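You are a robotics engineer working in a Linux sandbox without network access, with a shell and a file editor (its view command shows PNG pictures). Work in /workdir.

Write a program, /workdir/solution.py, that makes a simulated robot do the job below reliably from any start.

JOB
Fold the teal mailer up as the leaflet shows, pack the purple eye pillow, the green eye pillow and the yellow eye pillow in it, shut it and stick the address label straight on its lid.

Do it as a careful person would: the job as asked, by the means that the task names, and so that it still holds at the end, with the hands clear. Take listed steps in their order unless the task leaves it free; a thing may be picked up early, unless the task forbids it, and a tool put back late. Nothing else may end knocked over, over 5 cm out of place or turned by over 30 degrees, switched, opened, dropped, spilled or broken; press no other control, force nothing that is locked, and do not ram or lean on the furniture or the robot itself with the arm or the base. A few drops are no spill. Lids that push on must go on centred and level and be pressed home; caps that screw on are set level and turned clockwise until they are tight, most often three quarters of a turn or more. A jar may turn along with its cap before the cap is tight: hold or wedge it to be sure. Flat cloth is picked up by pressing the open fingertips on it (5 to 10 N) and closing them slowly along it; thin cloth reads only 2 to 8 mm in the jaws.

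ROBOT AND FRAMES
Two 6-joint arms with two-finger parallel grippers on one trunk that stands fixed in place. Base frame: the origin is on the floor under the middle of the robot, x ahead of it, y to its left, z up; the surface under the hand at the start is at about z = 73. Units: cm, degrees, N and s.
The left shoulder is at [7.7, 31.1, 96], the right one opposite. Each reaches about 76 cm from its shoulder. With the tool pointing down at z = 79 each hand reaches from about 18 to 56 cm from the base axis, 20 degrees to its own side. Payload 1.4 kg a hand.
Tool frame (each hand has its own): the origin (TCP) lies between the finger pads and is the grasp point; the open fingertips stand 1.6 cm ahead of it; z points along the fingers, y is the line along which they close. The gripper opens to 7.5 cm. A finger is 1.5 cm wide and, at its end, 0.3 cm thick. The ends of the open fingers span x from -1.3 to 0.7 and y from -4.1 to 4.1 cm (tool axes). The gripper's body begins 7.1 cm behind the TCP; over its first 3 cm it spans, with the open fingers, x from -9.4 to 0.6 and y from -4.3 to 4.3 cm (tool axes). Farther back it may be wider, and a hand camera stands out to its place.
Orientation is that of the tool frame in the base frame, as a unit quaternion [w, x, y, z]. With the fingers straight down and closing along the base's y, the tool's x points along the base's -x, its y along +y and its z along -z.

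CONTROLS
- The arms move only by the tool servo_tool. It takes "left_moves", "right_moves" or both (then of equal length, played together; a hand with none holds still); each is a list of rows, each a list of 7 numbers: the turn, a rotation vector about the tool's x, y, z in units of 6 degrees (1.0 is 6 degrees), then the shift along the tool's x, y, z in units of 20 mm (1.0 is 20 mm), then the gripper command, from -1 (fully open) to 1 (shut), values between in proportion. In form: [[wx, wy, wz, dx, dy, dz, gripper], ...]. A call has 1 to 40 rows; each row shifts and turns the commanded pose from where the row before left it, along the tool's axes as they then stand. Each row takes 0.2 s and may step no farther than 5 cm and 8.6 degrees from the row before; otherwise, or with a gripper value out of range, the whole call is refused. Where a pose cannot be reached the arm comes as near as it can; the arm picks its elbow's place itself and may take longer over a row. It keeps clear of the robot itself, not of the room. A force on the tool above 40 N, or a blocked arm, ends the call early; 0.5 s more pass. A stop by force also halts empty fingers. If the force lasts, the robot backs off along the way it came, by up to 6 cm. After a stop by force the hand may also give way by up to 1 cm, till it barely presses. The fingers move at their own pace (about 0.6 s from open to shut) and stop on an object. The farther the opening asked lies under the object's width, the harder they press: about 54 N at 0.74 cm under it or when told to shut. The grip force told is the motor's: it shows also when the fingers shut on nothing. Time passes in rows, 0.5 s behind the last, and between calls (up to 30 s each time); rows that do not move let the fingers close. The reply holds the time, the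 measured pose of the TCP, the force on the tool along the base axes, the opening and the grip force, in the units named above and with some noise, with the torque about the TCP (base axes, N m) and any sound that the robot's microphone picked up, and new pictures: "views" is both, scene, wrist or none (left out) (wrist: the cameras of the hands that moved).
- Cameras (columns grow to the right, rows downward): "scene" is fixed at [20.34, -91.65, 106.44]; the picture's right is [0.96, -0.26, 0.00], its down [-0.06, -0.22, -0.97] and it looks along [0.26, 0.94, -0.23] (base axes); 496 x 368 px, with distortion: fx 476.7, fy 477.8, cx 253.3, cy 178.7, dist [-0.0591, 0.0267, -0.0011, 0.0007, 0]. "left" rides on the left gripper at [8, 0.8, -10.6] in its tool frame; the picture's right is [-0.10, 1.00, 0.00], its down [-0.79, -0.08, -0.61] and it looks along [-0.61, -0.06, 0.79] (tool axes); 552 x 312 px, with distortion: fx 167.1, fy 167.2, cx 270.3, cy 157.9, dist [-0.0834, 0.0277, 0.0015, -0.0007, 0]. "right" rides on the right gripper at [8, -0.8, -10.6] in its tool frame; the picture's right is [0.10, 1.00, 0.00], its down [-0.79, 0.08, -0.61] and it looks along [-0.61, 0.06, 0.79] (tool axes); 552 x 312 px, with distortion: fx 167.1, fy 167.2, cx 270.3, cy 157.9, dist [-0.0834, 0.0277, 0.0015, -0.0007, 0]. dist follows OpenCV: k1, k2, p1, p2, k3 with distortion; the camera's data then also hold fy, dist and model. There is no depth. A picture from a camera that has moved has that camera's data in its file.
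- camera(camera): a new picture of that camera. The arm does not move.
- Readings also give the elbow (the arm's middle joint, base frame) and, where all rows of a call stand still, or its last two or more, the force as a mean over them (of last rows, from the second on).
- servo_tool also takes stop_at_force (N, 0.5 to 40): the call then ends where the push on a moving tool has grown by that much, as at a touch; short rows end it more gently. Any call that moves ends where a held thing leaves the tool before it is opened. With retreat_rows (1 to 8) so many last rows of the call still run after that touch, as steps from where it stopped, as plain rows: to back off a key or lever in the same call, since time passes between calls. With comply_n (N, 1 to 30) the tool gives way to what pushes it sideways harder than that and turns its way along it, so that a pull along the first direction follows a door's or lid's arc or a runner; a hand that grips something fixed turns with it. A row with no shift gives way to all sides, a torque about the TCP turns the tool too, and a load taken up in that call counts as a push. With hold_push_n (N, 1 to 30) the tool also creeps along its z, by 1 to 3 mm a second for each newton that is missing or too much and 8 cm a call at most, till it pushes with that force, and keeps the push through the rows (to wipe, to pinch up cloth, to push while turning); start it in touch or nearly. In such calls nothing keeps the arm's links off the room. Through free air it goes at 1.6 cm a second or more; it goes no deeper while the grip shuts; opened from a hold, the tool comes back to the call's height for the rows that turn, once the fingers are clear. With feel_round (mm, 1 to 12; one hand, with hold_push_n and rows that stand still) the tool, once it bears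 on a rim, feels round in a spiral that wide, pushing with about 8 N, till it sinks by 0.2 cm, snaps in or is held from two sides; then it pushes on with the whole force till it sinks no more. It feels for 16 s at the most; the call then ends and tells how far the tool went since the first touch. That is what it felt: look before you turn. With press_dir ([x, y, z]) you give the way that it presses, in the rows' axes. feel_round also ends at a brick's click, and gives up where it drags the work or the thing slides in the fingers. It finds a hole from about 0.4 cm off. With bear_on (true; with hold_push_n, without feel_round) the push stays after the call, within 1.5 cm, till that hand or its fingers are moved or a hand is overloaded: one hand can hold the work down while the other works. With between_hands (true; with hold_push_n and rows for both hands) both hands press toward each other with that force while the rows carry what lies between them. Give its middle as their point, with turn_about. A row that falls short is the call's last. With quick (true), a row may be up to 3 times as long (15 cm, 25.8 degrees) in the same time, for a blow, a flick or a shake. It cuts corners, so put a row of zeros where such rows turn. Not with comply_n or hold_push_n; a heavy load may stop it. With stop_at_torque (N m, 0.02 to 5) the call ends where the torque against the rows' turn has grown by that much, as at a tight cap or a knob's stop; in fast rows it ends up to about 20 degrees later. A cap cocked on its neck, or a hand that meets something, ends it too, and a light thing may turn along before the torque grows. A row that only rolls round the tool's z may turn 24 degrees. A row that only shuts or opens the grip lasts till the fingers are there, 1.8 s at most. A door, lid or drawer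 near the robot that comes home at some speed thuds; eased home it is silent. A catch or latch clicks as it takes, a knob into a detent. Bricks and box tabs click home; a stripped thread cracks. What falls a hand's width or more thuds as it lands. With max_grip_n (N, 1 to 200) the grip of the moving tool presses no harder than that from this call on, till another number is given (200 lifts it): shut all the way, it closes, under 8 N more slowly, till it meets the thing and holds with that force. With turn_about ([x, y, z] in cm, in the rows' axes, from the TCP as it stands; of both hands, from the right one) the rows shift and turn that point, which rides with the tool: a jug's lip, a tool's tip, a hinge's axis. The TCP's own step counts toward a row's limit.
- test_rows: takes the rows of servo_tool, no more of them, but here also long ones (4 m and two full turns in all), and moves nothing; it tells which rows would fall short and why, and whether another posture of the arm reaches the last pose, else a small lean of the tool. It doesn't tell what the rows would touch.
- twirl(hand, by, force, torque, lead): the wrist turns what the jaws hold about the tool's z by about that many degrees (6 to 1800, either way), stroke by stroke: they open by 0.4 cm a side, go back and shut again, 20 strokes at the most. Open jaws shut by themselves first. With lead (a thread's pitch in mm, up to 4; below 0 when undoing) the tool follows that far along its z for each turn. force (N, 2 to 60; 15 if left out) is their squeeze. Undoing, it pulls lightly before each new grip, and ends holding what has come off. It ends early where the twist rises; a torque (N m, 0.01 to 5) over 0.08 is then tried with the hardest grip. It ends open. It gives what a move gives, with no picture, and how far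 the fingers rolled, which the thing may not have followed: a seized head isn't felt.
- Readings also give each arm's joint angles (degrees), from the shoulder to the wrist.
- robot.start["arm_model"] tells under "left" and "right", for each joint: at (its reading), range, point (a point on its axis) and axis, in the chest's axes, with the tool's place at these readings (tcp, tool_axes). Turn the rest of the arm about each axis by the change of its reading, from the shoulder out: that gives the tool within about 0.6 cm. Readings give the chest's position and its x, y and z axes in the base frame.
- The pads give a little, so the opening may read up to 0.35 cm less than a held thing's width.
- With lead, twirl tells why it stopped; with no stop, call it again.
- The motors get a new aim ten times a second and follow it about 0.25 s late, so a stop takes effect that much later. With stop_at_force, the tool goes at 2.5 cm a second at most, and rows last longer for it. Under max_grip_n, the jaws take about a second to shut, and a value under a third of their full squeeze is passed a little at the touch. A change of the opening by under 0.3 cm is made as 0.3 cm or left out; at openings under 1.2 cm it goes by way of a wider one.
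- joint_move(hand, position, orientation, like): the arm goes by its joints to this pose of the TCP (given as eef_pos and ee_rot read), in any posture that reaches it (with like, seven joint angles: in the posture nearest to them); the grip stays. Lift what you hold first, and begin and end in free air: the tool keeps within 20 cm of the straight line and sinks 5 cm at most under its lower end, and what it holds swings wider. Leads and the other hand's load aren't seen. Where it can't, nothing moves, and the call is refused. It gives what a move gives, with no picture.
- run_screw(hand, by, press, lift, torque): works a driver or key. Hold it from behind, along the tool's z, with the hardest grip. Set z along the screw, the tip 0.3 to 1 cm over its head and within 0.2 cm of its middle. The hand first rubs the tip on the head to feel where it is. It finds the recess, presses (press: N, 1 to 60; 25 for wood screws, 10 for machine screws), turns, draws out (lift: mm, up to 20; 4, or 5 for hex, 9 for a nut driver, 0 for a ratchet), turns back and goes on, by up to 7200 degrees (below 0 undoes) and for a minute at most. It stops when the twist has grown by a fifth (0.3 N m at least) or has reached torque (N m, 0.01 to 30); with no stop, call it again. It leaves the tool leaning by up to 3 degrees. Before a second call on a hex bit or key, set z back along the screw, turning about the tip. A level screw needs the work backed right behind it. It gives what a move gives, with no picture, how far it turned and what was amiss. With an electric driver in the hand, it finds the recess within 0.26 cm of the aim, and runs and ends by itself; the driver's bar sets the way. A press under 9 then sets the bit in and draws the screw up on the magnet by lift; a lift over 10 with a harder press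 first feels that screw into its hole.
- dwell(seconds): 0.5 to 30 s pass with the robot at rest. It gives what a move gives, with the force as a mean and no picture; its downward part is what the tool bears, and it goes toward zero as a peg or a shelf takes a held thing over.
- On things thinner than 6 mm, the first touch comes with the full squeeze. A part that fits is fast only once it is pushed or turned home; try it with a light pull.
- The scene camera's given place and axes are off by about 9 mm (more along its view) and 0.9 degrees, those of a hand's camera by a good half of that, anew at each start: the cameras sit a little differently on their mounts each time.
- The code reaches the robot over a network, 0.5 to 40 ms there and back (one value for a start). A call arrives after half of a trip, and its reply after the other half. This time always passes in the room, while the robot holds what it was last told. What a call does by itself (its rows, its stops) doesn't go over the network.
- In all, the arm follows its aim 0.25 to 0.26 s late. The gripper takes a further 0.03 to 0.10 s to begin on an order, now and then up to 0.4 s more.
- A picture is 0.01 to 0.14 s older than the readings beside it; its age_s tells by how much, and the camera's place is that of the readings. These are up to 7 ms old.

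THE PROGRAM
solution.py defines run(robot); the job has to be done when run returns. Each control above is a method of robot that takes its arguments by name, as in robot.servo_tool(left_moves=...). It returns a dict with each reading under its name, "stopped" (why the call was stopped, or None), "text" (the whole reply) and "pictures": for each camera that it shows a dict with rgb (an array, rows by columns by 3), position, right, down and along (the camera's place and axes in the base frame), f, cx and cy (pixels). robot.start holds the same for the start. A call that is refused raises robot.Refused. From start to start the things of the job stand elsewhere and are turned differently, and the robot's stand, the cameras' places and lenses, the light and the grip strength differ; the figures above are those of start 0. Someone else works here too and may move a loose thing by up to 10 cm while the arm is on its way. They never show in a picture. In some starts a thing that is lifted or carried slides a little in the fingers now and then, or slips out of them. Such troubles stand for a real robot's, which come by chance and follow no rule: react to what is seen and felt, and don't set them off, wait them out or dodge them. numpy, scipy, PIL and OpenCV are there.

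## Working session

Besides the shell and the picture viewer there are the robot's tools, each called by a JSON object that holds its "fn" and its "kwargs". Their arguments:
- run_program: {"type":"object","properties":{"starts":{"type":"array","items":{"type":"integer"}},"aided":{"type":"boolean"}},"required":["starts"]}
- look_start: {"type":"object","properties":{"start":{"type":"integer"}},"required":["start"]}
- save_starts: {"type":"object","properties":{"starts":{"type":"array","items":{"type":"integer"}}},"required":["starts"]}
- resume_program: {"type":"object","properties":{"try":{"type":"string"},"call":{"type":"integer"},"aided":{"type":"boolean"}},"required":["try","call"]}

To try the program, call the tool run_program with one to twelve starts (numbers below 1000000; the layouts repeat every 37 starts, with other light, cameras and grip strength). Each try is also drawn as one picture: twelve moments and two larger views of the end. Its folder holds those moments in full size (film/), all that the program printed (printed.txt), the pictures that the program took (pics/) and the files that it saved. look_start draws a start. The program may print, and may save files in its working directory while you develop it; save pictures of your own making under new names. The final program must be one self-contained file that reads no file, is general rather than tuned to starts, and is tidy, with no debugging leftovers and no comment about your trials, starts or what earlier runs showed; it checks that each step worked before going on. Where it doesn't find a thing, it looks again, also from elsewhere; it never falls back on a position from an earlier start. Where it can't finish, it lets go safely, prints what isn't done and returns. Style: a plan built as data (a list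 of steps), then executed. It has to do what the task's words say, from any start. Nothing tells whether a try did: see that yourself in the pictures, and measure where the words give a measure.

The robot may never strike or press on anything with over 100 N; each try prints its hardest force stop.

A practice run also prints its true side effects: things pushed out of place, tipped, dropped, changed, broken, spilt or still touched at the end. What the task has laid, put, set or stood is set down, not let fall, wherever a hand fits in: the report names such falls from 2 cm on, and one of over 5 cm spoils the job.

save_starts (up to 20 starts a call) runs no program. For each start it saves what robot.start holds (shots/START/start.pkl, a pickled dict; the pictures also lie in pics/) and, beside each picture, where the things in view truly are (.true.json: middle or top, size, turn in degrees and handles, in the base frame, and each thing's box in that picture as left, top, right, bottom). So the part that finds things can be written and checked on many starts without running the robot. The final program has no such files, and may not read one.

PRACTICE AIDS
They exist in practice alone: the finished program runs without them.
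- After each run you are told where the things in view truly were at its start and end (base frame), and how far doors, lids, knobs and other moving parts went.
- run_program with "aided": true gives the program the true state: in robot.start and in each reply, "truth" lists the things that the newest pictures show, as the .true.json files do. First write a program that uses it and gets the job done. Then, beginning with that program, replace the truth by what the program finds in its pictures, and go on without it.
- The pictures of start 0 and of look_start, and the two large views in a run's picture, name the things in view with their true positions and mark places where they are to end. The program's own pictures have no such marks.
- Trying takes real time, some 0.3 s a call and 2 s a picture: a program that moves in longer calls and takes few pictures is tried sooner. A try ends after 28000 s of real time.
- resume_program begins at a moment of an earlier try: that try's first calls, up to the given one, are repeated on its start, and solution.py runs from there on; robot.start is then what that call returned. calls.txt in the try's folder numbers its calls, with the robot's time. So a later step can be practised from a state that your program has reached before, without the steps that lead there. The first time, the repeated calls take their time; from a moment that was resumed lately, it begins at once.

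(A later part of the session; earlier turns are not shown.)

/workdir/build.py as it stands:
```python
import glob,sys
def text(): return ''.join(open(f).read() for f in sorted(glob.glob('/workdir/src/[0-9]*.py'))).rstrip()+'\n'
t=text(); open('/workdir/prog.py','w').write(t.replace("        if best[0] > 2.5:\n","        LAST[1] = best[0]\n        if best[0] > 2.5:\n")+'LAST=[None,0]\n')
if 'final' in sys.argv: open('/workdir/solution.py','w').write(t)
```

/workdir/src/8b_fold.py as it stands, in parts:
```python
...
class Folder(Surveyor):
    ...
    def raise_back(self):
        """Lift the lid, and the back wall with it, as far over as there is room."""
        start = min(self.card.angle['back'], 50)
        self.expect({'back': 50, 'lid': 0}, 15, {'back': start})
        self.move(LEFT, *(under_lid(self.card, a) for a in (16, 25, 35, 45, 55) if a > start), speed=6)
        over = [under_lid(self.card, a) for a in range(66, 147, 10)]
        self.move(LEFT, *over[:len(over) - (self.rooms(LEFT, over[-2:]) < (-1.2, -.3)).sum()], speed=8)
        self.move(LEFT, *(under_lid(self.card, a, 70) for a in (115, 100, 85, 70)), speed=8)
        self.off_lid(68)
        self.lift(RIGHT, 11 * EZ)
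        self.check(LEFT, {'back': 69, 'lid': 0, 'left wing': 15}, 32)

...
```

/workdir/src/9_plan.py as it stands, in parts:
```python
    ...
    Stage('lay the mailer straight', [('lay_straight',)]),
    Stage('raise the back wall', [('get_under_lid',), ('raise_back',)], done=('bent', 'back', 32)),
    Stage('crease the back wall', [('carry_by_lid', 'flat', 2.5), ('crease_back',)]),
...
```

```bash
cd /workdir && sed -i "s/'left wing': 15}, 32)/'left wing': 15}, 35)/" src/8b_fold.py && sed -i "s/('bent', 'back', 32)/('bent', 'back', 35)/" src/9_plan.py && python3 build.py && python3 build.py final && awk 'length>120' solution.py; python3 -m pyflakes solution.py 2>/dev/null; python3 -c "import runpy; runpy.run_path('solution.py'); print('ok')"; cp solution.py old/solution_144.py; cp -r src old/src_144; diff old/solution_142.py solution.py | grep -c '^[<>]'; ls -d runs/13[79]_* runs/14[0-3]_* | sed 's/.*start//' | awk '{c[$1%37]++} END{for(i=0;i<37;i++) printf "%d:%d ",i,c[i]}'
```

```text
ok
81
0:2 1:2 2:1 3:1 4:1 5:1 6:4 7:1 8:2 9:1 10:1 11:2 12:2 13:1 14:1 15:2 16:2 17:2 18:2 19:2 20:3 21:3 22:2 23:3 24:1 25:2 26:3 27:1 28:1 29:1 30:1 31:1 32:1 33:2 34:1 35:1 36:1 
```

{"fn": "run_program", "kwargs": {"starts": [304,313,314,318,305,306,309,310,312,320,323,330]}}

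```text
start 304: the program ran to its end; ended at 830 s after 515 calls; force stops 0; side effects: none; picture: runs/144_start304/film.png
truly, at the start (base frame, cm): teal mailer middle [31.2, 3.9, 73.1], turned -84.0 degrees; eye pillow middle [51.8, 29.0, 73.9], turned -117.0 degrees; teal mailer inside top [31.6, 3.9, 73.3], turned -84.0 degrees; eye pillow middle [21.5, 42.2, 73.9], turned 28.0 degrees; eye pillow middle [37.5, 41.4, 73.9], turned 138.0 degrees; address label middle [51.8, -22.0, 80.5], turned -84.0 degrees; teal mailer front wall middle [21.4, 2.9, 73.1], turned to 0.0 degrees (shut 90.0, open 0.0); teal mailer left inner wall middle [29.0, 25.0, 73.1], turned to 0.0 degrees (shut 90.0, open 0.0); teal mailer right front ear middle [22.9, -10.5, 73.1], turned to -0.0 degrees (shut 90.0, open 0.0); teal mailer right outer wall middle [32.7, -10.1, 73.1], turned to 0.0 degrees (shut 90.0, open 0.0); teal mailer left wall top middle [29.4, 21.5, 73.1], turned to 0.0 degrees (shut 90.0, open 0.0); teal mailer right wall top middle [33.1, -13.7, 73.1], turned to 0.0 degrees (shut 90.0, open 0.0); teal mailer back wall middle [41.1, 4.9, 73.1], turned to -0.0 degrees (shut 90.0, open 0.0); teal mailer left outer wall middle [29.8, 17.9, 73.1], turned to 0.0 degrees (shut 90.0, open 0.0); teal mailer right inner wall middle [33.5, -17.2, 73.1], turned to 0.0 degrees (shut 90.0, open 0.0); teal mailer right back ear middle [42.4, -8.5, 73.1], turned to 0.0 degrees (shut 90.0, open 0.0)
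truly, at the end (base frame, cm): address label middle [47.9, 2.5, 79.6], turned -75.0 degrees; cheek plate middle [41.7, -49.6, 76.4], turned -90.0 degrees; guide rod middle [28.4, -53.0, 75.0], turned -90.0 degrees; teal mailer left wall top middle [43.8, 14.2, 79.7], turned to 83.8 degrees (shut 90.0, open 0.0); tear bar middle [23.5, -53.0, 75.4], turned -90.0 degrees; cheek plate middle [41.7, -53.2, 76.4], turned -90.0 degrees; bar holder middle [25.7, -53.0, 74.0], turned -90.0 degrees; teal mailer left outer wall middle [43.7, 14.5, 76.4], turned to 89.6 degrees (shut 90.0, open 0.0); teal mailer left inner wall middle [43.9, 13.9, 76.5], turned to 95.5 degrees (shut 90.0, open 0.0); foam insert middle [31.7, 58.5, 75.3], turned -89.0 degrees; cheek plate middle [41.7, -56.8, 76.4], turned 90.0 degrees; cheek holder middle [41.7, -55.0, 73.7], turned -90.0 degrees; label feeder middle [55.6, -21.7, 76.7], turned -84.0 degrees; cheek plate middle [41.7, -60.4, 76.4], turned -90.0 degrees; greeting card middle [49.3, 57.5, 76.6], turned -90.0 degrees; teal mailer right wall top middle [49.8, -5.9, 79.6], turned to 91.4 degrees (shut 90.0, open 0.0)
truly, parts that move: teal mailer front wall turns from 90 (shut) to 0 (open) degrees: 0 at the start, 0 to 89.5 on the way, 89.3 at the end; teal mailer left inner wall turns from 90 (shut) to 0 (open) degrees: 0 at the start, -0.1 to 111 on the way, 95.5 at the end; teal mailer right front ear turns from 90 (shut) to 0 (open) degrees: -0 at the start, -0.3 to 166.2 on the way, 89.6 at the end; teal mailer right outer wall turns from 90 (shut) to 0 (open) degrees: 0 at the start, -0.1 to 90.4 on the way, 89.6 at the end; teal mailer left wall top turns from 90 (shut) to 0 (open) degrees: 0 at the start, 0 to 99.3 on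 the way, 83.8 at the end; teal mailer right wall top turns from 90 (shut) to 0 (open) degrees: 0 at the start, 0 to 99.4 on the way, 91.4 at the end; teal mailer back wall turns from 90 (shut) to 0 (open) degrees: -0 at the start, -0.1 to 150.7 on the way, 91.1 at the end; teal mailer left outer wall turns from 90 (shut) to 0 (open) degrees: 0 at the start, 0 to 90.4 on the way, 89.6 at the end
The mailer is folded, packed, shut and labelled.

start 313: the program ran to its end; ended at 817 s after 511 calls; force stops 0; side effects: none; picture: runs/144_start313/film.png
truly, at the start (base frame, cm): teal mailer middle [29.9, -15.7, 73.1], turned -89.0 degrees; eye pillow middle [23.2, 19.6, 73.9], turned 179.0 degrees; teal mailer inside top [30.3, -15.7, 73.3], turned -89.0 degrees; eye pillow middle [34.4, 22.9, 73.9], turned -10.0 degrees; eye pillow middle [46.2, 10.9, 73.9], turned -34.0 degrees; address label middle [42.8, -38.1, 80.5], turned -121.0 degrees; foam insert middle [31.7, 43.5, 75.3], turned -89.0 degrees; lavender tube middle [49.2, 49.5, 76.8], turned -90.0 degrees; greeting card middle [49.3, 42.5, 76.6], turned -90.0 degrees; gift tray middle [31.7, 62.0, 75.1], turned -90.0 degrees; roll-on bottle middle [49.2, 55.0, 76.2], turned -90.0 degrees; pillow mist bottle middle [49.2, 60.5, 77.2], turned -90.0 degrees; card holder middle [49.2, 42.5, 73.9], turned -90.0 degrees; teal mailer right outer wall middle [30.1, -29.8, 73.1], turned to 0.0 degrees (shut 90.0, open 0.0); teal mailer back wall middle [39.8, -15.6, 73.1], turned to -0.0 degrees (shut 90.0, open 0.0); teal mailer right back ear middle [39.8, -29.1, 73.1], turned to 0.0 degrees (shut 90.0, open 0.0)
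truly, at the end (base frame, cm): address label middle [46.8, 3.0, 79.6], turned -79.0 degrees; foam insert middle [31.7, 43.5, 75.3], turned -89.0 degrees; label feeder middle [46.1, -40.1, 76.7], turned -121.0 degrees; greeting card middle [49.3, 42.5, 76.6], turned -90.0 degrees; teal mailer left wall top middle [44.0, 15.3, 79.7], turned to 85.8 degrees (shut 90.0, open 0.0); card holder middle [49.2, 42.5, 73.9], turned -90.0 degrees; teal mailer left outer wall middle [44.0, 15.6, 76.4], turned to 89.6 degrees (shut 90.0, open 0.0); teal mailer left inner wall middle [44.1, 14.9, 76.5], turned to 93.5 degrees (shut 90.0, open 0.0); lavender tube middle [49.2, 49.5, 76.8], turned -90.0 degrees; teal mailer left lid wing middle [44.3, 13.9, 77.0], turned to 103.2 degrees (shut 90.0, open 0.0); gift tray middle [31.7, 62.0, 75.1], turned -90.0 degrees; roll-on bottle middle [49.2, 55.0, 76.2], turned -90.0 degrees; teal mailer right wall top middle [48.3, -5.3, 79.7], turned to 87.4 degrees (shut 90.0, open 0.0); teal mailer lid middle [46.2, 5.0, 79.4], turned to 90.9 degrees (shut 90.0, open 0.0); teal mailer front wall middle [39.6, 3.6, 76.4], turned to 89.2 degrees (shut 90.0, open 0.0); pillow mist bottle middle [49.2, 60.5, 77.2], turned -90.0 degrees
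truly, parts that move: teal mailer right outer wall turns from 90 (shut) to 0 (open) degrees: 0 at the start, -0.1 to 90.4 on the way, 89.6 at the end; teal mailer back wall turns from 90 (shut) to 0 (open) degrees: -0 at the start, -0.1 to 150.3 on the way, 91.2 at the end; teal mailer right back ear turns from 90 (shut) to 0 (open) degrees: 0 at the start, -15.6 to 166.8 on the way, 89.6 at the end; teal mailer right wall top turns from 90 (shut) to 0 (open) degrees: 0 at the start, 0 to 99.4 on the way, 87.4 at the end; teal mailer front wall turns from 90 (shut) to 0 (open) degrees: 0 at the start, 0 to 89.5 on the way, 89.2 at the end; teal mailer right front ear turns from 90 (shut) to 0 (open) degrees: -0 at the start, -0.1 to 165.5 on the way, 89.6 at the end; teal mailer right inner wall turns from 90 (shut) to 0 (open) degrees: 0 at the start, 0 to 109.8 on the way, 92 at the end; teal mailer right lid wing turns from 90 (shut) to 0 (open) degrees: 0 at the start, -21.4 to 172 on the way, 94.1 at the end
The mailer is folded, packed, shut and labelled.

start 314: the program ran to its end; ended at 809 s after 498 calls; force stops 0; side effects: none; picture: runs/144_start314/film.png
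truly, at the start (base frame, cm): teal mailer middle [41.2, -0.6, 73.1], turned -89.0 degrees; eye pillow middle [31.9, 32.8, 73.9], turned -10.0 degrees; teal mailer inside top [41.6, -0.6, 73.3], turned -89.0 degrees; eye pillow middle [43.5, 34.4, 73.9], turned -6.0 degrees; eye pillow middle [63.4, 29.8, 73.9], turned -79.0 degrees; address label middle [48.9, -34.4, 80.5], turned -89.0 degrees; tear bar middle [33.5, -58.0, 75.4], turned -90.0 degrees; guide rod middle [38.4, -58.0, 75.0], turned -90.0 degrees; bar holder middle [35.7, -58.0, 74.0], turned -90.0 degrees; teal mailer left inner wall middle [40.9, 20.6, 73.1], turned to 0.0 degrees (shut 90.0, open 0.0); teal mailer left front ear middle [31.3, 12.8, 73.1], turned to -0.0 degrees (shut 90.0, open 0.0); teal mailer left wall top middle [41.0, 17.1, 73.1], turned to 0.0 degrees (shut 90.0, open 0.0); teal mailer left outer wall middle [41.0, 13.5, 73.1], turned to 0.0 degrees (shut 90.0, open 0.0); label feeder middle [52.7, -34.4, 76.7], turned -89.0 degrees; teal mailer right inner wall middle [41.4, -21.8, 73.1], turned to 0.0 degrees (shut 90.0, open 0.0); cheek plate middle [51.7, -54.6, 76.4], turned -90.0 degrees
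truly, at the end (base frame, cm): address label middle [48.6, -0.1, 79.6], turned -79.0 degrees; label feeder middle [52.7, -34.4, 76.7], turned -89.0 degrees; teal mailer left wall top middle [45.2, 12.1, 79.7], turned to 83.9 degrees (shut 90.0, open 0.0); foam insert middle [41.7, 53.5, 75.3], turned -89.0 degrees; teal mailer left outer wall middle [45.1, 12.4, 76.4], turned to 89.6 degrees (shut 90.0, open 0.0); teal mailer left inner wall middle [45.2, 11.7, 76.5], turned to 95.5 degrees (shut 90.0, open 0.0); tear bar middle [33.5, -58.0, 75.4], turned -90.0 degrees; guide rod middle [38.4, -58.0, 75.0], turned -90.0 degrees; bar holder middle [35.7, -58.0, 74.0], turned -90.0 degrees; teal mailer right wall top middle [49.4, -8.6, 79.7], turned to 85.2 degrees (shut 90.0, open 0.0); cheek plate middle [51.7, -54.6, 76.4], turned -90.0 degrees; teal mailer right outer wall middle [49.4, -8.9, 76.4], turned to 89.6 degrees (shut 90.0, open 0.0); teal mailer right inner wall middle [49.3, -8.2, 76.5], turned to 94.1 degrees (shut 90.0, open 0.0); cheek plate middle [51.7, -58.2, 76.4], turned -90.0 degrees; greeting card middle [59.3, 52.5, 76.6], turned -90.0 degrees; teal mailer lid middle [47.3, 1.8, 79.4], turned to 90.9 degrees (shut 90.0, open 0.0)
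truly, parts that move: teal mailer left inner wall turns from 90 (shut) to 0 (open) degrees: 0 at the start, -0.2 to 111.1 on the way, 95.5 at the end; teal mailer left front ear turns from 90 (shut) to 0 (open) degrees: -0 at the start, -0 to 168.3 on the way, 89.6 at the end; teal mailer left wall top turns from 90 (shut) to 0 (open) degrees: 0 at the start, -0.3 to 99.3 on the way, 83.9 at the end; teal mailer left outer wall turns from 90 (shut) to 0 (open) degrees: 0 at the start, 0 to 90.4 on the way, 89.6 at the end; teal mailer right inner wall turns from 90 (shut) to 0 (open) degrees: 0 at the start, 0 to 110.3 on the way, 94.1 at the end; teal mailer right wall top turns from 90 (shut) to 0 (open) degrees: 0 at the start, 0 to 99.5 on the way, 85.2 at the end; teal mailer right front ear turns from 90 (shut) to 0 (open) degrees: -0 at the start, -0.2 to 164.7 on the way, 89.6 at the end; teal mailer right outer wall turns from 90 (shut) to 0 (open) degrees: 0 at the start, -0.1 to 90.4 on the way, 89.6 at the end
The mailer is folded, packed, shut and labelled.

start 318: the program ran to its end; ended at 952 s after 626 calls; force stops 0; side effects: none; picture: runs/144_start318/film.png
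truly, at the start (base frame, cm): teal mailer middle [29.2, -10.7, 73.1], turned -73.0 degrees; eye pillow middle [26.7, 25.6, 73.9], turned -51.0 degrees; teal mailer inside top [29.6, -10.6, 73.3], turned -73.0 degrees; eye pillow middle [45.3, 31.1, 73.9], turned 122.0 degrees; eye pillow middle [49.4, 16.2, 73.9], turned 17.0 degrees; address label middle [51.3, -35.5, 80.5], turned -98.0 degrees; foam insert middle [31.7, 43.5, 75.3], turned -89.0 degrees; teal mailer back wall middle [38.7, -7.8, 73.1], turned to -0.0 degrees (shut 90.0, open 0.0); teal mailer front wall middle [19.8, -13.6, 73.1], turned to 0.0 degrees (shut 90.0, open 0.0); teal mailer right outer wall middle [33.4, -24.2, 73.1], turned to 0.0 degrees (shut 90.0, open 0.0); teal mailer right back ear middle [42.6, -20.7, 73.1], turned to 0.0 degrees (shut 90.0, open 0.0); teal mailer right wall top middle [34.5, -27.6, 73.1], turned to 0.0 degrees (shut 90.0, open 0.0); teal mailer right front ear middle [23.9, -26.5, 73.1], turned to -0.0 degrees (shut 90.0, open 0.0); teal mailer left outer wall middle [25.1, 2.8, 73.1], turned to 0.0 degrees (shut 90.0, open 0.0); gift tray middle [31.7, 62.0, 75.1], turned -90.0 degrees; teal mailer left back ear middle [34.6, 5.1, 73.1], turned to 0.0 degrees (shut 90.0, open 0.0)
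truly, at the end (base frame, cm): address label middle [43.2, -3.7, 79.6], turned -77.0 degrees; foam insert middle [31.7, 43.5, 75.3], turned -89.0 degrees; greeting card middle [49.3, 42.5, 76.6], turned -90.0 degrees; card holder middle [49.2, 42.5, 73.9], turned -90.0 degrees; teal mailer right wall top middle [44.8, -12.3, 79.7], turned to 84.7 degrees (shut 90.0, open 0.0); lavender tube middle [49.2, 49.5, 76.8], turned -90.0 degrees; teal mailer left wall top middle [40.5, 8.3, 79.7], turned to 88.3 degrees (shut 90.0, open 0.0); label feeder middle [55.1, -36.0, 76.7], turned -98.0 degrees; teal mailer right outer wall middle [44.9, -12.6, 76.4], turned to 89.6 degrees (shut 90.0, open 0.0); teal mailer right inner wall middle [44.7, -11.9, 76.5], turned to 94.7 degrees (shut 90.0, open 0.0); teal mailer left outer wall middle [40.4, 8.6, 76.4], turned to 89.6 degrees (shut 90.0, open 0.0); teal mailer left inner wall middle [40.6, 7.9, 76.5], turned to 91.1 degrees (shut 90.0, open 0.0); gift tray middle [31.7, 62.0, 75.1], turned -90.0 degrees; roll-on bottle middle [49.2, 55.0, 76.2], turned -90.0 degrees; teal mailer front wall middle [36.1, -3.4, 76.4], turned to 89.6 degrees (shut 90.0, open 0.0); teal mailer tuck flap middle [36.4, -3.3, 76.3], turned to 88.3 degrees (shut 90.0, open 0.0)
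truly, parts that move: teal mailer back wall turns from 90 (shut) to 0 (open) degrees: -0 at the start, -0.1 to 151.1 on the way, 90.7 at the end; teal mailer front wall turns from 90 (shut) to 0 (open) degrees: 0 at the start, 0 to 91.2 on the way, 89.6 at the end; teal mailer right outer wall turns from 90 (shut) to 0 (open) degrees: 0 at the start, -0.1 to 90.4 on the way, 89.6 at the end; teal mailer right back ear turns from 90 (shut) to 0 (open) degrees: 0 at the start, -44.1 to 169.4 on the way, 89.6 at the end; teal mailer right wall top turns from 90 (shut) to 0 (open) degrees: 0 at the start, 0 to 99.4 on the way, 84.7 at the end; teal mailer right front ear turns from 90 (shut) to 0 (open) degrees: -0 at the start, -1.7 to 169 on the way, 89.6 at the end; teal mailer left outer wall turns from 90 (shut) to 0 (open) degrees: 0 at the start, 0 to 90.4 on the way, 89.6 at the end; teal mailer left back ear turns from 90 (shut) to 0 (open) degrees: 0 at the start, -35.4 to 162.9 on the way, 89.6 at the end
The mailer is folded, packed, shut and labelled.

start 305: the program ran to its end; ended at 983 s after 619 calls; force stops 1, the hardest at 40 N; side effects: none; picture: runs/144_start305/film.png
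truly, at the start (base frame, cm): teal mailer middle [39.8, -2.5, 73.1], turned -108.0 degrees; eye pillow middle [31.1, 26.7, 73.9], turned 9.0 degrees; teal mailer inside top [40.2, -2.6, 73.3], turned -108.0 degrees; eye pillow middle [46.9, 26.0, 73.9], turned 91.0 degrees; eye pillow middle [62.6, 20.0, 73.9], turned -7.0 degrees; address label middle [51.0, -43.6, 80.5], turned -61.0 degrees; teal mailer left front ear middle [34.7, 13.3, 73.1], turned to -0.0 degrees (shut 90.0, open 0.0); teal mailer left wall top middle [45.3, 14.3, 73.1], turned to 0.0 degrees (shut 90.0, open 0.0); teal mailer left outer wall middle [44.2, 10.9, 73.1], turned to 0.0 degrees (shut 90.0, open 0.0); teal mailer left inner wall middle [46.4, 17.7, 73.1], turned to 0.0 degrees (shut 90.0, open 0.0); teal mailer front wall middle [30.4, 0.6, 73.1], turned to 0.0 degrees (shut 90.0, open 0.0); teal mailer left back ear middle [53.3, 7.3, 73.1], turned to 0.0 degrees (shut 90.0, open 0.0); tear bar middle [33.5, -63.0, 75.4], turned -90.0 degrees; guide rod middle [38.4, -63.0, 75.0], turned -90.0 degrees; bar holder middle [35.7, -63.0, 74.0], turned -90.0 degrees; teal mailer right inner wall middle [33.2, -22.7, 73.1], turned to 0.0 degrees (shut 90.0, open 0.0)
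truly, at the end (base frame, cm): address label middle [42.8, -0.9, 79.6], turned -80.0 degrees; foam insert middle [41.7, 48.5, 75.3], turned -89.0 degrees; teal mailer left wall top middle [39.8, 11.8, 79.6], turned to 91.9 degrees (shut 90.0, open 0.0); teal mailer left outer wall middle [39.8, 12.2, 76.4], turned to 89.6 degrees (shut 90.0, open 0.0); teal mailer left inner wall middle [39.9, 11.5, 76.4], turned to 87.4 degrees (shut 90.0, open 0.0); teal mailer left lid wing middle [40.1, 10.5, 77.0], turned to 103.1 degrees (shut 90.0, open 0.0); label feeder middle [54.4, -41.8, 76.7], turned -61.0 degrees; teal mailer right wall top middle [44.0, -8.8, 79.7], turned to 82.7 degrees (shut 90.0, open 0.0); teal mailer right outer wall middle [44.1, -9.1, 76.4], turned to 89.6 degrees (shut 90.0, open 0.0); teal mailer right inner wall middle [44.0, -8.4, 76.5], turned to 96.6 degrees (shut 90.0, open 0.0); tear bar middle [33.5, -63.0, 75.4], turned -90.0 degrees; guide rod middle [38.4, -63.0, 75.0], turned -90.0 degrees; greeting card middle [59.3, 47.5, 76.6], turned -90.0 degrees; bar holder middle [35.7, -63.0, 74.0], turned -90.0 degrees; teal mailer lid middle [42.0, 1.5, 79.4], turned to 91.1 degrees (shut 90.0, open 0.0); card holder middle [59.2, 47.5, 73.9], turned -90.0 degrees
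truly, parts that move: teal mailer left front ear turns from 90 (shut) to 0 (open) degrees: -0 at the start, -0 to 169.2 on the way, 89.6 at the end; teal mailer left wall top turns from 90 (shut) to 0 (open) degrees: 0 at the start, 0 to 99.3 on the way, 91.9 at the end; teal mailer left outer wall turns from 90 (shut) to 0 (open) degrees: 0 at the start, -0.2 to 90.4 on the way, 89.6 at the end; teal mailer left inner wall turns from 90 (shut) to 0 (open) degrees: 0 at the start, -0.1 to 110.3 on the way, 87.4 at the end; teal mailer front wall turns from 90 (shut) to 0 (open) degrees: 0 at the start, 0 to 89.7 on the way, 89.4 at the end; teal mailer left back ear turns from 90 (shut) to 0 (open) degrees: 0 at the start, -32 to 171.9 on the way, 89.6 at the end; teal mailer right inner wall turns from 90 (shut) to 0 (open) degrees: 0 at the start, -0.1 to 111.1 on the way, 96.6 at the end; teal mailer right wall top turns from 90 (shut) to 0 (open) degrees: 0 at the start, 0 to 94.9 on the way, 82.7 at the end
The mailer is folded, packed, shut and labelled.

start 306: the program ran to its end; ended at 884 s after 565 calls; force stops 0; side effects: none; picture: runs/144_start306/film.png
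truly, at the start (base frame, cm): teal mailer middle [39.3, -5.0, 73.1], turned -81.0 degrees; eye pillow middle [32.2, 33.5, 73.9], turned 117.0 degrees; teal mailer inside top [39.7, -5.0, 73.3], turned -81.0 degrees; eye pillow middle [46.6, 35.2, 73.9], turned 22.0 degrees; eye pillow middle [61.9, 36.8, 73.9], turned -173.0 degrees; address label middle [56.3, -25.7, 80.5], turned -108.0 degrees; teal mailer front wall middle [29.5, -6.6, 73.1], turned to 0.0 degrees (shut 90.0, open 0.0); teal mailer right front ear middle [31.8, -19.9, 73.1], turned to -0.0 degrees (shut 90.0, open 0.0); teal mailer left front ear middle [27.5, 6.7, 73.1], turned to -0.0 degrees (shut 90.0, open 0.0); teal mailer right outer wall middle [41.5, -18.9, 73.1], turned to 0.0 degrees (shut 90.0, open 0.0); teal mailer left outer wall middle [37.0, 8.9, 73.1], turned to 0.0 degrees (shut 90.0, open 0.0); teal mailer back wall middle [49.1, -3.4, 73.1], turned to -0.0 degrees (shut 90.0, open 0.0); teal mailer right wall top middle [42.1, -22.5, 73.1], turned to 0.0 degrees (shut 90.0, open 0.0); teal mailer left wall top middle [36.4, 12.4, 73.1], turned to 0.0 degrees (shut 90.0, open 0.0); teal mailer right back ear middle [51.1, -16.8, 73.1], turned to 0.0 degrees (shut 90.0, open 0.0); teal mailer left back ear middle [46.8, 9.9, 73.1], turned to 0.0 degrees (shut 90.0, open 0.0)
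truly, at the end (base frame, cm): address label middle [46.1, -1.5, 79.6], turned -78.0 degrees; foam insert middle [41.7, 53.5, 75.3], turned -89.0 degrees; teal mailer left wall top middle [43.4, 10.6, 79.7], turned to 87.0 degrees (shut 90.0, open 0.0); tear bar middle [33.5, -58.0, 75.4], turned -90.0 degrees; teal mailer left outer wall middle [43.4, 10.9, 76.4], turned to 89.6 degrees (shut 90.0, open 0.0); teal mailer left inner wall middle [43.5, 10.2, 76.5], turned to 92.3 degrees (shut 90.0, open 0.0); teal mailer right wall top middle [47.8, -10.0, 79.7], turned to 88.7 degrees (shut 90.0, open 0.0); guide rod middle [38.4, -58.0, 75.0], turned -90.0 degrees; teal mailer left lid wing middle [43.7, 9.2, 77.0], turned to 103.2 degrees (shut 90.0, open 0.0); bar holder middle [35.7, -58.0, 74.0], turned -90.0 degrees; teal mailer right outer wall middle [47.8, -10.4, 76.4], turned to 89.6 degrees (shut 90.0, open 0.0); teal mailer right inner wall middle [47.7, -9.7, 76.5], turned to 90.7 degrees (shut 90.0, open 0.0); label feeder middle [59.9, -26.8, 76.7], turned -108.0 degrees; cheek plate middle [51.7, -54.6, 76.4], turned -90.0 degrees; cheek plate middle [51.7, -58.2, 76.4], turned -90.0 degrees; teal mailer front wall middle [39.1, -1.1, 76.4], turned to 89.2 degrees (shut 90.0, open 0.0)
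truly, parts that move: teal mailer front wall turns from 90 (shut) to 0 (open) degrees: 0 at the start, 0 to 89.6 on the way, 89.2 at the end; teal mailer right front ear turns from 90 (shut) to 0 (open) degrees: -0 at the start, -0.4 to 164.3 on the way, 89.6 at the end; teal mailer left front ear turns from 90 (shut) to 0 (open) degrees: -0 at the start, -0 to 164.1 on the way, 89.6 at the end; teal mailer right outer wall turns from 90 (shut) to 0 (open) degrees: 0 at the start, -0.1 to 90.4 on the way, 89.6 at the end; teal mailer left outer wall turns from 90 (shut) to 0 (open) degrees: 0 at the start, 0 to 90.4 on the way, 89.6 at the end; teal mailer back wall turns from 90 (shut) to 0 (open) degrees: -0 at the start, -0.1 to 150 on the way, 91 at the end; teal mailer right wall top turns from 90 (shut) to 0 (open) degrees: 0 at the start, 0 to 99.4 on the way, 88.7 at the end; teal mailer left wall top turns from 90 (shut) to 0 (open) degrees: 0 at the start, 0 to 99.3 on the way, 87 at the end
The mailer is folded, packed, shut and labelled.

start 309: the program ran to its end; ended at 920 s after 580 calls; force stops 1, the hardest at 40 N; side effects: none; picture: runs/144_start309/film.png
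truly, at the start (base frame, cm): teal mailer middle [37.0, -2.6, 73.1], turned -97.0 degrees; eye pillow middle [27.6, 24.1, 73.9], turned -179.0 degrees; teal mailer inside top [37.4, -2.7, 73.3], turned -97.0 degrees; eye pillow middle [56.9, 20.0, 73.9], turned 16.0 degrees; eye pillow middle [44.4, 24.0, 73.9], turned 70.0 degrees; address label middle [45.3, -45.7, 80.5], turned -53.0 degrees; teal mailer right front ear middle [25.7, -14.9, 73.1], turned to -0.0 degrees (shut 90.0, open 0.0); teal mailer right outer wall middle [35.3, -16.6, 73.1], turned to 0.0 degrees (shut 90.0, open 0.0); teal mailer front wall middle [27.2, -1.4, 73.1], turned to 0.0 degrees (shut 90.0, open 0.0); teal mailer right wall top middle [34.9, -20.2, 73.1], turned to 0.0 degrees (shut 90.0, open 0.0); teal mailer right inner wall middle [34.4, -23.7, 73.1], turned to 0.0 degrees (shut 90.0, open 0.0); teal mailer right back ear middle [45.1, -17.2, 73.1], turned to 0.0 degrees (shut 90.0, open 0.0); teal mailer back wall middle [46.8, -3.8, 73.1], turned to -0.0 degrees (shut 90.0, open 0.0); teal mailer left front ear middle [28.9, 11.9, 73.1], turned to -0.0 degrees (shut 90.0, open 0.0); teal mailer left wall top middle [39.1, 14.9, 73.1], turned to -0.0 degrees (shut 90.0, open 0.0); teal mailer left inner wall middle [39.5, 18.4, 73.1], turned to -0.0 degrees (shut 90.0, open 0.0)
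truly, at the end (base frame, cm): address label middle [47.9, -1.9, 79.6], turned -75.0 degrees; foam insert middle [36.7, 43.5, 75.3], turned -89.0 degrees; label feeder middle [48.4, -43.4, 76.7], turned -53.0 degrees; greeting card middle [54.3, 42.5, 76.6], turned -90.0 degrees; teal mailer left wall top middle [44.7, 10.3, 79.6], turned to 91.8 degrees (shut 90.0, open 0.0); card holder middle [54.2, 42.5, 73.9], turned -90.0 degrees; teal mailer left outer wall middle [44.6, 10.6, 76.4], turned to 89.6 degrees (shut 90.0, open 0.0); teal mailer left inner wall middle [44.8, 9.9, 76.4], turned to 87.6 degrees (shut 90.0, open 0.0); teal mailer left lid wing middle [45.0, 8.9, 77.0], turned to 103.1 degrees (shut 90.0, open 0.0); lavender tube middle [54.2, 49.5, 76.8], turned -90.0 degrees; teal mailer right wall top middle [49.4, -10.2, 79.7], turned to 87.8 degrees (shut 90.0, open 0.0); gift tray middle [36.7, 62.0, 75.1], turned -90.0 degrees; teal mailer right outer wall middle [49.4, -10.6, 76.4], turned to 89.6 degrees (shut 90.0, open 0.0); teal mailer right inner wall middle [49.3, -9.9, 76.5], turned to 91.5 degrees (shut 90.0, open 0.0); roll-on bottle middle [54.2, 55.0, 76.2], turned -90.0 degrees; teal mailer front wall middle [40.5, -1.5, 76.4], turned to 89.3 degrees (shut 90.0, open 0.0)
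truly, parts that move: teal mailer right front ear turns from 90 (shut) to 0 (open) degrees: -0 at the start, -0.2 to 168.7 on the way, 89.6 at the end; teal mailer right outer wall turns from 90 (shut) to 0 (open) degrees: 0 at the start, -0.1 to 90.4 on the way, 89.6 at the end; teal mailer front wall turns from 90 (shut) to 0 (open) degrees: 0 at the start, 0 to 89.7 on the way, 89.3 at the end; teal mailer right wall top turns from 90 (shut) to 0 (open) degrees: 0 at the start, 0 to 99.4 on the way, 87.8 at the end; teal mailer right inner wall turns from 90 (shut) to 0 (open) degrees: 0 at the start, 0 to 109.9 on the way, 91.5 at the end; teal mailer right back ear turns from 90 (shut) to 0 (open) degrees: 0 at the start, -14.9 to 169 on the way, 89.6 at the end; teal mailer back wall turns from 90 (shut) to 0 (open) degrees: -0 at the start, -0.1 to 149.6 on the way, 91.1 at the end; teal mailer left front ear turns from 90 (shut) to 0 (open) degrees: -0 at the start, -0 to 167 on the way, 89.6 at the end
The mailer is folded, packed, shut and labelled.

start 310: the program ran to its end; ended at 846 s after 545 calls; force stops 1, the hardest at 40 N; side effects: none; picture: runs/144_start310/film.png
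truly, at the start (base frame, cm): teal mailer middle [43.4, -1.7, 73.1], turned -124.0 degrees; eye pillow middle [34.2, 34.3, 73.9], turned -34.0 degrees; teal mailer inside top [43.7, -2.0, 73.3], turned -124.0 degrees; eye pillow middle [57.4, 36.8, 73.9], turned 136.0 degrees; eye pillow middle [68.7, 22.3, 73.9], turned 37.0 degrees; address label middle [51.5, -42.4, 80.5], turned -81.0 degrees; teal mailer right outer wall middle [35.4, -13.4, 73.1], turned to 0.0 degrees (shut 90.0, open 0.0); teal mailer right wall top middle [33.4, -16.4, 73.1], turned to 0.0 degrees (shut 90.0, open 0.0); teal mailer right front ear middle [27.7, -7.4, 73.1], turned to -0.0 degrees (shut 90.0, open 0.0); teal mailer left front ear middle [42.9, 14.9, 73.1], turned to -0.0 degrees (shut 90.0, open 0.0); teal mailer right inner wall middle [31.4, -19.3, 73.1], turned to 0.0 degrees (shut 90.0, open 0.0); teal mailer right back ear middle [43.9, -18.4, 73.1], turned to 0.0 degrees (shut 90.0, open 0.0); teal mailer front wall middle [35.2, 3.8, 73.1], turned to 0.0 degrees (shut 90.0, open 0.0); teal mailer left outer wall middle [51.3, 9.9, 73.1], turned to 0.0 degrees (shut 90.0, open 0.0); teal mailer left wall top middle [53.3, 12.9, 73.1], turned to 0.0 degrees (shut 90.0, open 0.0); teal mailer back wall middle [51.6, -7.3, 73.1], turned to -0.0 degrees (shut 90.0, open 0.0)
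truly, at the end (base frame, cm): address label middle [47.0, -2.0, 79.6], turned -80.0 degrees; foam insert middle [41.7, 48.5, 75.3], turned -89.0 degrees; teal mailer left wall top middle [44.6, 10.6, 79.7], turned to 84.9 degrees (shut 90.0, open 0.0); label feeder middle [55.3, -41.8, 76.7], turned -81.0 degrees; teal mailer right wall top middle [48.3, -10.1, 79.7], turned to 85.9 degrees (shut 90.0, open 0.0); teal mailer left outer wall middle [44.5, 10.9, 76.4], turned to 89.6 degrees (shut 90.0, open 0.0); teal mailer left inner wall middle [44.6, 10.2, 76.5], turned to 94.5 degrees (shut 90.0, open 0.0); teal mailer left lid wing middle [44.8, 9.2, 77.0], turned to 103.0 degrees (shut 90.0, open 0.0); teal mailer right outer wall middle [48.3, -10.4, 76.4], turned to 89.6 degrees (shut 90.0, open 0.0); teal mailer right inner wall middle [48.2, -9.7, 76.5], turned to 93.5 degrees (shut 90.0, open 0.0); greeting card middle [59.3, 47.5, 76.6], turned -90.0 degrees; tear bar middle [33.5, -63.0, 75.4], turned -90.0 degrees; guide rod middle [38.4, -63.0, 75.0], turned -90.0 degrees; bar holder middle [35.7, -63.0, 74.0], turned -90.0 degrees; card holder middle [59.2, 47.5, 73.9], turned -90.0 degrees; teal mailer front wall middle [39.8, -0.9, 76.4], turned to 89.2 degrees (shut 90.0, open 0.0)
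truly, parts that move: teal mailer right outer wall turns from 90 (shut) to 0 (open) degrees: 0 at the start, -0.1 to 90.4 on the way, 89.6 at the end; teal mailer right wall top turns from 90 (shut) to 0 (open) degrees: 0 at the start, 0 to 94.7 on the way, 85.9 at the end; teal mailer right front ear turns from 90 (shut) to 0 (open) degrees: -0 at the start, -0 to 166.5 on the way, 89.6 at the end; teal mailer left front ear turns from 90 (shut) to 0 (open) degrees: -0 at the start, -0 to 162.9 on the way, 89.6 at the end; teal mailer right inner wall turns from 90 (shut) to 0 (open) degrees: 0 at the start, 0 to 110.5 on the way, 93.5 at the end; teal mailer right back ear turns from 90 (shut) to 0 (open) degrees: 0 at the start, -13.6 to 171.2 on the way, 89.6 at the end; teal mailer front wall turns from 90 (shut) to 0 (open) degrees: 0 at the start, 0 to 89.5 on the way, 89.2 at the end; teal mailer left outer wall turns from 90 (shut) to 0 (open) degrees: 0 at the start, 0 to 90.3 on the way, 89.6 at the end
The mailer is folded, packed, shut and labelled.

start 312: the program ran to its end; ended at 911 s after 601 calls; force stops 1, the hardest at 40 N; side effects: none; picture: runs/144_start312/film.png
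truly, at the start (base frame, cm): teal mailer middle [31.7, -3.7, 73.1], turned -119.0 degrees; eye pillow middle [25.3, 25.6, 73.9], turned -19.0 degrees; teal mailer inside top [32.0, -3.9, 73.3], turned -119.0 degrees; eye pillow middle [38.6, 28.1, 73.9], turned -151.0 degrees; eye pillow middle [54.5, 23.6, 73.9], turned -142.0 degrees; address label middle [50.6, -38.9, 80.5], turned -115.0 degrees; teal mailer right outer wall middle [24.9, -16.1, 73.1], turned to 0.0 degrees (shut 90.0, open 0.0); teal mailer left front ear middle [29.6, 12.8, 73.1], turned to -0.0 degrees (shut 90.0, open 0.0); teal mailer right front ear middle [16.6, -10.9, 73.1], turned to -0.0 degrees (shut 90.0, open 0.0); teal mailer front wall middle [23.0, 1.0, 73.1], turned to 0.0 degrees (shut 90.0, open 0.0); teal mailer right wall top middle [23.2, -19.2, 73.1], turned to 0.0 degrees (shut 90.0, open 0.0); teal mailer right inner wall middle [21.5, -22.3, 73.1], turned to 0.0 degrees (shut 90.0, open 0.0); teal mailer right back ear middle [33.8, -20.3, 73.1], turned to 0.0 degrees (shut 90.0, open 0.0); teal mailer left wall top middle [40.2, 11.8, 73.1], turned to 0.0 degrees (shut 90.0, open 0.0); teal mailer back wall middle [40.4, -8.5, 73.1], turned to -0.0 degrees (shut 90.0, open 0.0); teal mailer left outer wall middle [38.5, 8.6, 73.1], turned to 0.0 degrees (shut 90.0, open 0.0)
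truly, at the end (base frame, cm): address label middle [45.7, 3.5, 79.6], turned -80.0 degrees; foam insert middle [31.7, 43.5, 75.3], turned -89.0 degrees; teal mailer left wall top middle [43.5, 15.8, 79.7], turned to 86.1 degrees (shut 90.0, open 0.0); teal mailer left front ear middle [39.8, 15.2, 76.3], turned to 89.6 degrees (shut 90.0, open 0.0); greeting card middle [49.3, 42.5, 76.6], turned -90.0 degrees; teal mailer left outer wall middle [43.4, 16.2, 76.4], turned to 89.6 degrees (shut 90.0, open 0.0); teal mailer left inner wall middle [43.5, 15.5, 76.5], turned to 93.3 degrees (shut 90.0, open 0.0); card holder middle [49.2, 42.5, 73.9], turned -90.0 degrees; lavender tube middle [49.2, 49.5, 76.8], turned -90.0 degrees; label feeder middle [54.1, -40.5, 76.7], turned -115.0 degrees; roll-on bottle middle [49.2, 55.0, 76.2], turned -90.0 degrees; gift tray middle [31.7, 62.0, 75.1], turned -90.0 degrees; teal mailer lid middle [45.3, 5.5, 79.4], turned to 90.9 degrees (shut 90.0, open 0.0); teal mailer front wall middle [38.6, 4.3, 76.4], turned to 89.2 degrees (shut 90.0, open 0.0); teal mailer tuck flap middle [38.9, 4.4, 76.3], turned to 88.7 degrees (shut 90.0, open 0.0); teal mailer right wall top middle [47.0, -4.9, 79.7], turned to 84.2 degrees (shut 90.0, open 0.0)
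truly, parts that move: teal mailer right outer wall turns from 90 (shut) to 0 (open) degrees: 0 at the start, -0.1 to 90.3 on the way, 89.6 at the end; teal mailer left front ear turns from 90 (shut) to 0 (open) degrees: -0 at the start, -0.1 to 169.5 on the way, 89.6 at the end; teal mailer right front ear turns from 90 (shut) to 0 (open) degrees: -0 at the start, -0.5 to 170.1 on the way, 89.6 at the end; teal mailer front wall turns from 90 (shut) to 0 (open) degrees: 0 at the start, -0.1 to 89.6 on the way, 89.2 at the end; teal mailer right wall top turns from 90 (shut) to 0 (open) degrees: 0 at the start, 0 to 97.8 on the way, 84.2 at the end; teal mailer right inner wall turns from 90 (shut) to 0 (open) degrees: 0 at the start, -0.1 to 109.8 on the way, 95.2 at the end; teal mailer right back ear turns from 90 (shut) to 0 (open) degrees: 0 at the start, -14.8 to 170.5 on the way, 89.6 at the end; teal mailer left wall top turns from 90 (shut) to 0 (open) degrees: 0 at the start, -0.3 to 99.5 on the way, 86.1 at the end
The mailer is folded, packed, shut and labelled.

start 320: the program ran to its end; ended at 798 s after 502 calls; force stops 0; side effects: none; picture: runs/144_start320/film.png
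truly, at the start (base frame, cm): teal mailer middle [39.4, -7.6, 73.1], turned -72.0 degrees; eye pillow middle [33.4, 31.1, 73.9], turned 25.0 degrees; teal mailer inside top [39.8, -7.5, 73.3], turned -72.0 degrees; eye pillow middle [49.6, 23.1, 73.9], turned 3.0 degrees; eye pillow middle [60.6, 32.6, 73.9], turned -87.0 degrees; address label middle [59.6, -34.3, 80.5], turned -60.0 degrees; teal mailer front wall middle [30.0, -10.6, 73.1], turned to 0.0 degrees (shut 90.0, open 0.0); teal mailer left inner wall middle [33.0, 12.6, 73.1], turned to 0.0 degrees (shut 90.0, open 0.0); teal mailer left wall top middle [34.1, 9.2, 73.1], turned to 0.0 degrees (shut 90.0, open 0.0); teal mailer left outer wall middle [35.2, 5.8, 73.1], turned to 0.0 degrees (shut 90.0, open 0.0); teal mailer left front ear middle [26.0, 2.3, 73.1], turned to -0.0 degrees (shut 90.0, open 0.0); teal mailer left back ear middle [44.7, 8.2, 73.1], turned to 0.0 degrees (shut 90.0, open 0.0); teal mailer right front ear middle [34.2, -23.4, 73.1], turned to -0.0 degrees (shut 90.0, open 0.0); teal mailer back wall middle [48.9, -4.6, 73.1], turned to -0.0 degrees (shut 90.0, open 0.0); teal mailer right outer wall middle [43.7, -21.1, 73.1], turned to 0.0 degrees (shut 90.0, open 0.0); teal mailer left lid wing middle [54.6, 9.9, 73.1], turned to 0.0 degrees (shut 90.0, open 0.0)
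truly, at the end (base frame, cm): address label middle [45.4, 1.3, 79.6], turned -80.0 degrees; foam insert middle [41.7, 48.5, 75.3], turned -89.0 degrees; teal mailer left wall top middle [42.3, 13.5, 79.7], turned to 88.9 degrees (shut 90.0, open 0.0); teal mailer left outer wall middle [42.2, 13.8, 76.4], turned to 89.6 degrees (shut 90.0, open 0.0); teal mailer left inner wall middle [42.4, 13.1, 76.5], turned to 90.5 degrees (shut 90.0, open 0.0); teal mailer right wall top middle [47.1, -7.0, 79.7], turned to 87.1 degrees (shut 90.0, open 0.0); teal mailer right outer wall middle [47.2, -7.3, 76.4], turned to 89.6 degrees (shut 90.0, open 0.0); teal mailer right inner wall middle [47.0, -6.6, 76.5], turned to 92.3 degrees (shut 90.0, open 0.0); tear bar middle [33.5, -63.0, 75.4], turned -90.0 degrees; guide rod middle [38.4, -63.0, 75.0], turned -90.0 degrees; greeting card middle [59.3, 47.5, 76.6], turned -90.0 degrees; label feeder middle [62.9, -32.4, 76.7], turned -60.0 degrees; bar holder middle [35.7, -63.0, 74.0], turned -90.0 degrees; teal mailer lid middle [44.7, 3.2, 79.4], turned to 91.0 degrees (shut 90.0, open 0.0); teal mailer front wall middle [38.2, 1.7, 76.4], turned to 89.3 degrees (shut 90.0, open 0.0); teal mailer tuck flap middle [38.5, 1.8, 76.3], turned to 88.6 degrees (shut 90.0, open 0.0)
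truly, parts that move: teal mailer front wall turns from 90 (shut) to 0 (open) degrees: 0 at the start, 0 to 89.5 on the way, 89.3 at the end; teal mailer left inner wall turns from 90 (shut) to 0 (open) degrees: 0 at the start, -0.1 to 110.8 on the way, 90.5 at the end; teal mailer left wall top turns from 90 (shut) to 0 (open) degrees: 0 at the start, 0 to 99.2 on the way, 88.9 at the end; teal mailer left outer wall turns from 90 (shut) to 0 (open) degrees: 0 at the start, 0 to 90.4 on the way, 89.6 at the end; teal mailer left front ear turns from 90 (shut) to 0 (open) degrees: -0 at the start, -0 to 167.6 on the way, 89.6 at the end; teal mailer left back ear turns from 90 (shut) to 0 (open) degrees: 0 at the start, -32 to 161.4 on the way, 89.6 at the end; teal mailer right front ear turns from 90 (shut) to 0 (open) degrees: -0 at the start, -0 to 170 on the way, 89.6 at the end; teal mailer back wall turns from 90 (shut) to 0 (open) degrees: -0 at the start, -0.1 to 150.3 on the way, 91.1 at the end
The mailer is folded, packed, shut and labelled.

start 323: the program ran to its end; ended at 842 s after 507 calls; force stops 0; side effects: none; picture: runs/144_start323/film.png
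truly, at the start (base frame, cm): teal mailer middle [32.0, 13.1, 73.1], turned -92.0 degrees; eye pillow middle [29.2, 44.8, 73.9], turned -113.0 degrees; teal mailer inside top [32.4, 13.1, 73.3], turned -92.0 degrees; eye pillow middle [58.1, 33.1, 73.9], turned -156.0 degrees; eye pillow middle [45.4, 41.1, 73.9], turned -178.0 degrees; address label middle [58.6, -29.9, 80.5], turned -68.0 degrees; teal mailer left inner wall middle [32.8, 34.3, 73.1], turned to 0.0 degrees (shut 90.0, open 0.0); teal mailer left wall top middle [32.7, 30.8, 73.1], turned to 0.0 degrees (shut 90.0, open 0.0); teal mailer right outer wall middle [31.4, -1.0, 73.1], turned to 0.0 degrees (shut 90.0, open 0.0); teal mailer right wall top middle [31.3, -4.6, 73.1], turned to 0.0 degrees (shut 90.0, open 0.0); teal mailer right front ear middle [21.7, 0.0, 73.1], turned to -0.0 degrees (shut 90.0, open 0.0); teal mailer left outer wall middle [32.5, 27.2, 73.1], turned to 0.0 degrees (shut 90.0, open 0.0); teal mailer right inner wall middle [31.2, -8.1, 73.1], turned to 0.0 degrees (shut 90.0, open 0.0); teal mailer left front ear middle [22.7, 27.0, 73.1], turned to -0.0 degrees (shut 90.0, open 0.0); teal mailer left back ear middle [42.3, 26.2, 73.1], turned to 0.0 degrees (shut 90.0, open 0.0); teal mailer right back ear middle [41.2, -0.7, 73.1], turned to 0.0 degrees (shut 90.0, open 0.0)
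truly, at the end (base frame, cm): address label middle [46.7, 0.4, 79.6], turned -80.0 degrees; guide rod middle [33.4, -53.0, 75.0], turned -90.0 degrees; tear bar middle [28.5, -53.0, 75.4], turned -90.0 degrees; teal mailer left wall top middle [44.0, 12.7, 79.7], turned to 84.7 degrees (shut 90.0, open 0.0); bar holder middle [30.7, -53.0, 74.0], turned -90.0 degrees; cheek plate middle [46.7, -49.6, 76.4], turned -90.0 degrees; teal mailer left outer wall middle [43.9, 13.0, 76.4], turned to 89.6 degrees (shut 90.0, open 0.0); teal mailer left inner wall middle [44.1, 12.3, 76.5], turned to 94.6 degrees (shut 90.0, open 0.0); cheek plate middle [46.7, -53.2, 76.4], turned -90.0 degrees; foam insert middle [36.7, 58.5, 75.3], turned -89.0 degrees; teal mailer right wall top middle [47.3, -8.1, 79.7], turned to 87.8 degrees (shut 90.0, open 0.0); cheek plate middle [46.7, -56.8, 76.4], turned 90.0 degrees; cheek holder middle [46.7, -55.0, 73.7], turned -90.0 degrees; teal mailer right outer wall middle [47.3, -8.4, 76.4], turned to 89.6 degrees (shut 90.0, open 0.0); teal mailer right inner wall middle [47.2, -7.7, 76.5], turned to 91.5 degrees (shut 90.0, open 0.0); label feeder middle [62.1, -28.4, 76.7], turned -68.0 degrees
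truly, parts that move: teal mailer left inner wall turns from 90 (shut) to 0 (open) degrees: 0 at the start, 0 to 110.2 on the way, 94.6 at the end; teal mailer left wall top turns from 90 (shut) to 0 (open) degrees: 0 at the start, 0 to 99.5 on the way, 84.7 at the end; teal mailer right outer wall turns from 90 (shut) to 0 (open) degrees: 0 at the start, -0.1 to 90.4 on the way, 89.6 at the end; teal mailer right wall top turns from 90 (shut) to 0 (open) degrees: 0 at the start, 0 to 99.4 on the way, 87.8 at the end; teal mailer right front ear turns from 90 (shut) to 0 (open) degrees: -0 at the start, -0.2 to 167.3 on the way, 89.6 at the end; teal mailer left outer wall turns from 90 (shut) to 0 (open) degrees: 0 at the start, 0 to 90.4 on the way, 89.6 at the end; teal mailer right inner wall turns from 90 (shut) to 0 (open) degrees: 0 at the start, 0 to 110 on the way, 91.5 at the end; teal mailer left front ear turns from 90 (shut) to 0 (open) degrees: -0 at the start, -0 to 165.4 on the way, 89.6 at the end
The mailer is folded, packed, shut and labelled.

start 330: the program ran to its end; ended at 886 s after 569 calls; force stops 0; side effects: none; picture: runs/144_start330/film.png
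truly, at the start (base frame, cm): teal mailer middle [39.2, -6.7, 73.1], turned -114.0 degrees; eye pillow middle [32.2, 30.2, 73.9], turned -161.0 degrees; teal mailer inside top [39.5, -6.9, 73.3], turned -114.0 degrees; eye pillow middle [44.4, 33.3, 73.9], turned 17.0 degrees; eye pillow middle [62.1, 26.4, 73.9], turned -4.0 degrees; address label middle [53.1, -39.8, 80.5], turned -61.0 degrees; teal mailer front wall middle [30.1, -2.7, 73.1], turned to 0.0 degrees (shut 90.0, open 0.0); teal mailer right front ear middle [24.8, -15.1, 73.1], turned to -0.0 degrees (shut 90.0, open 0.0); teal mailer right outer wall middle [33.5, -19.6, 73.1], turned to 0.0 degrees (shut 90.0, open 0.0); teal mailer right wall top middle [32.0, -22.9, 73.1], turned to 0.0 degrees (shut 90.0, open 0.0); teal mailer right inner wall middle [30.6, -26.1, 73.1], turned to 0.0 degrees (shut 90.0, open 0.0); teal mailer back wall middle [48.2, -10.7, 73.1], turned to -0.0 degrees (shut 90.0, open 0.0); teal mailer right back ear middle [42.7, -23.0, 73.1], turned to 0.0 degrees (shut 90.0, open 0.0); foam insert middle [41.7, 48.5, 75.3], turned -89.0 degrees; teal mailer left front ear middle [35.6, 9.6, 73.1], turned to -0.0 degrees (shut 90.0, open 0.0); teal mailer left outer wall middle [44.8, 6.2, 73.1], turned to 0.0 degrees (shut 90.0, open 0.0)
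truly, at the end (base frame, cm): address label middle [46.9, 0.7, 79.6], turned -75.0 degrees; foam insert middle [41.7, 48.5, 75.3], turned -89.0 degrees; teal mailer left wall top middle [44.4, 12.7, 79.7], turned to 87.8 degrees (shut 90.0, open 0.0); teal mailer left outer wall middle [44.3, 13.0, 76.4], turned to 89.6 degrees (shut 90.0, open 0.0); teal mailer left inner wall middle [44.4, 12.3, 76.5], turned to 91.5 degrees (shut 90.0, open 0.0); label feeder middle [56.5, -38.0, 76.7], turned -61.0 degrees; teal mailer right wall top middle [48.9, -7.9, 79.7], turned to 86.7 degrees (shut 90.0, open 0.0); tear bar middle [33.5, -63.0, 75.4], turned -90.0 degrees; teal mailer right outer wall middle [49.0, -8.2, 76.4], turned to 89.6 degrees (shut 90.0, open 0.0); guide rod middle [38.4, -63.0, 75.0], turned -90.0 degrees; teal mailer right inner wall middle [48.8, -7.5, 76.5], turned to 92.6 degrees (shut 90.0, open 0.0); bar holder middle [35.7, -63.0, 74.0], turned -90.0 degrees; greeting card middle [59.3, 47.5, 76.6], turned -90.0 degrees; card holder middle [59.2, 47.5, 73.9], turned -90.0 degrees; teal mailer lid middle [46.7, 2.4, 79.4], turned to 91.0 degrees (shut 90.0, open 0.0); cheek plate middle [51.7, -59.6, 76.4], turned -90.0 degrees
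truly, parts that move: teal mailer front wall turns from 90 (shut) to 0 (open) degrees: 0 at the start, 0 to 89.5 on the way, 89.3 at the end; teal mailer right front ear turns from 90 (shut) to 0 (open) degrees: -0 at the start, -0.3 to 166 on the way, 89.6 at the end; teal mailer right outer wall turns from 90 (shut) to 0 (open) degrees: 0 at the start, -0.1 to 90.4 on the way, 89.6 at the end; teal mailer right wall top turns from 90 (shut) to 0 (open) degrees: 0 at the start, 0 to 98.5 on the way, 86.7 at the end; teal mailer right inner wall turns from 90 (shut) to 0 (open) degrees: 0 at the start, 0 to 111 on the way, 92.6 at the end; teal mailer back wall turns from 90 (shut) to 0 (open) degrees: -0 at the start, -0.1 to 149.7 on the way, 91 at the end; teal mailer right back ear turns from 90 (shut) to 0 (open) degrees: 0 at the start, -20.3 to 171.2 on the way, 89.6 at the end; teal mailer left front ear turns from 90 (shut) to 0 (open) degrees: -0 at the start, -0 to 165.7 on the way, 89.6 at the end
The mailer is folded, packed, shut and labelled.
```

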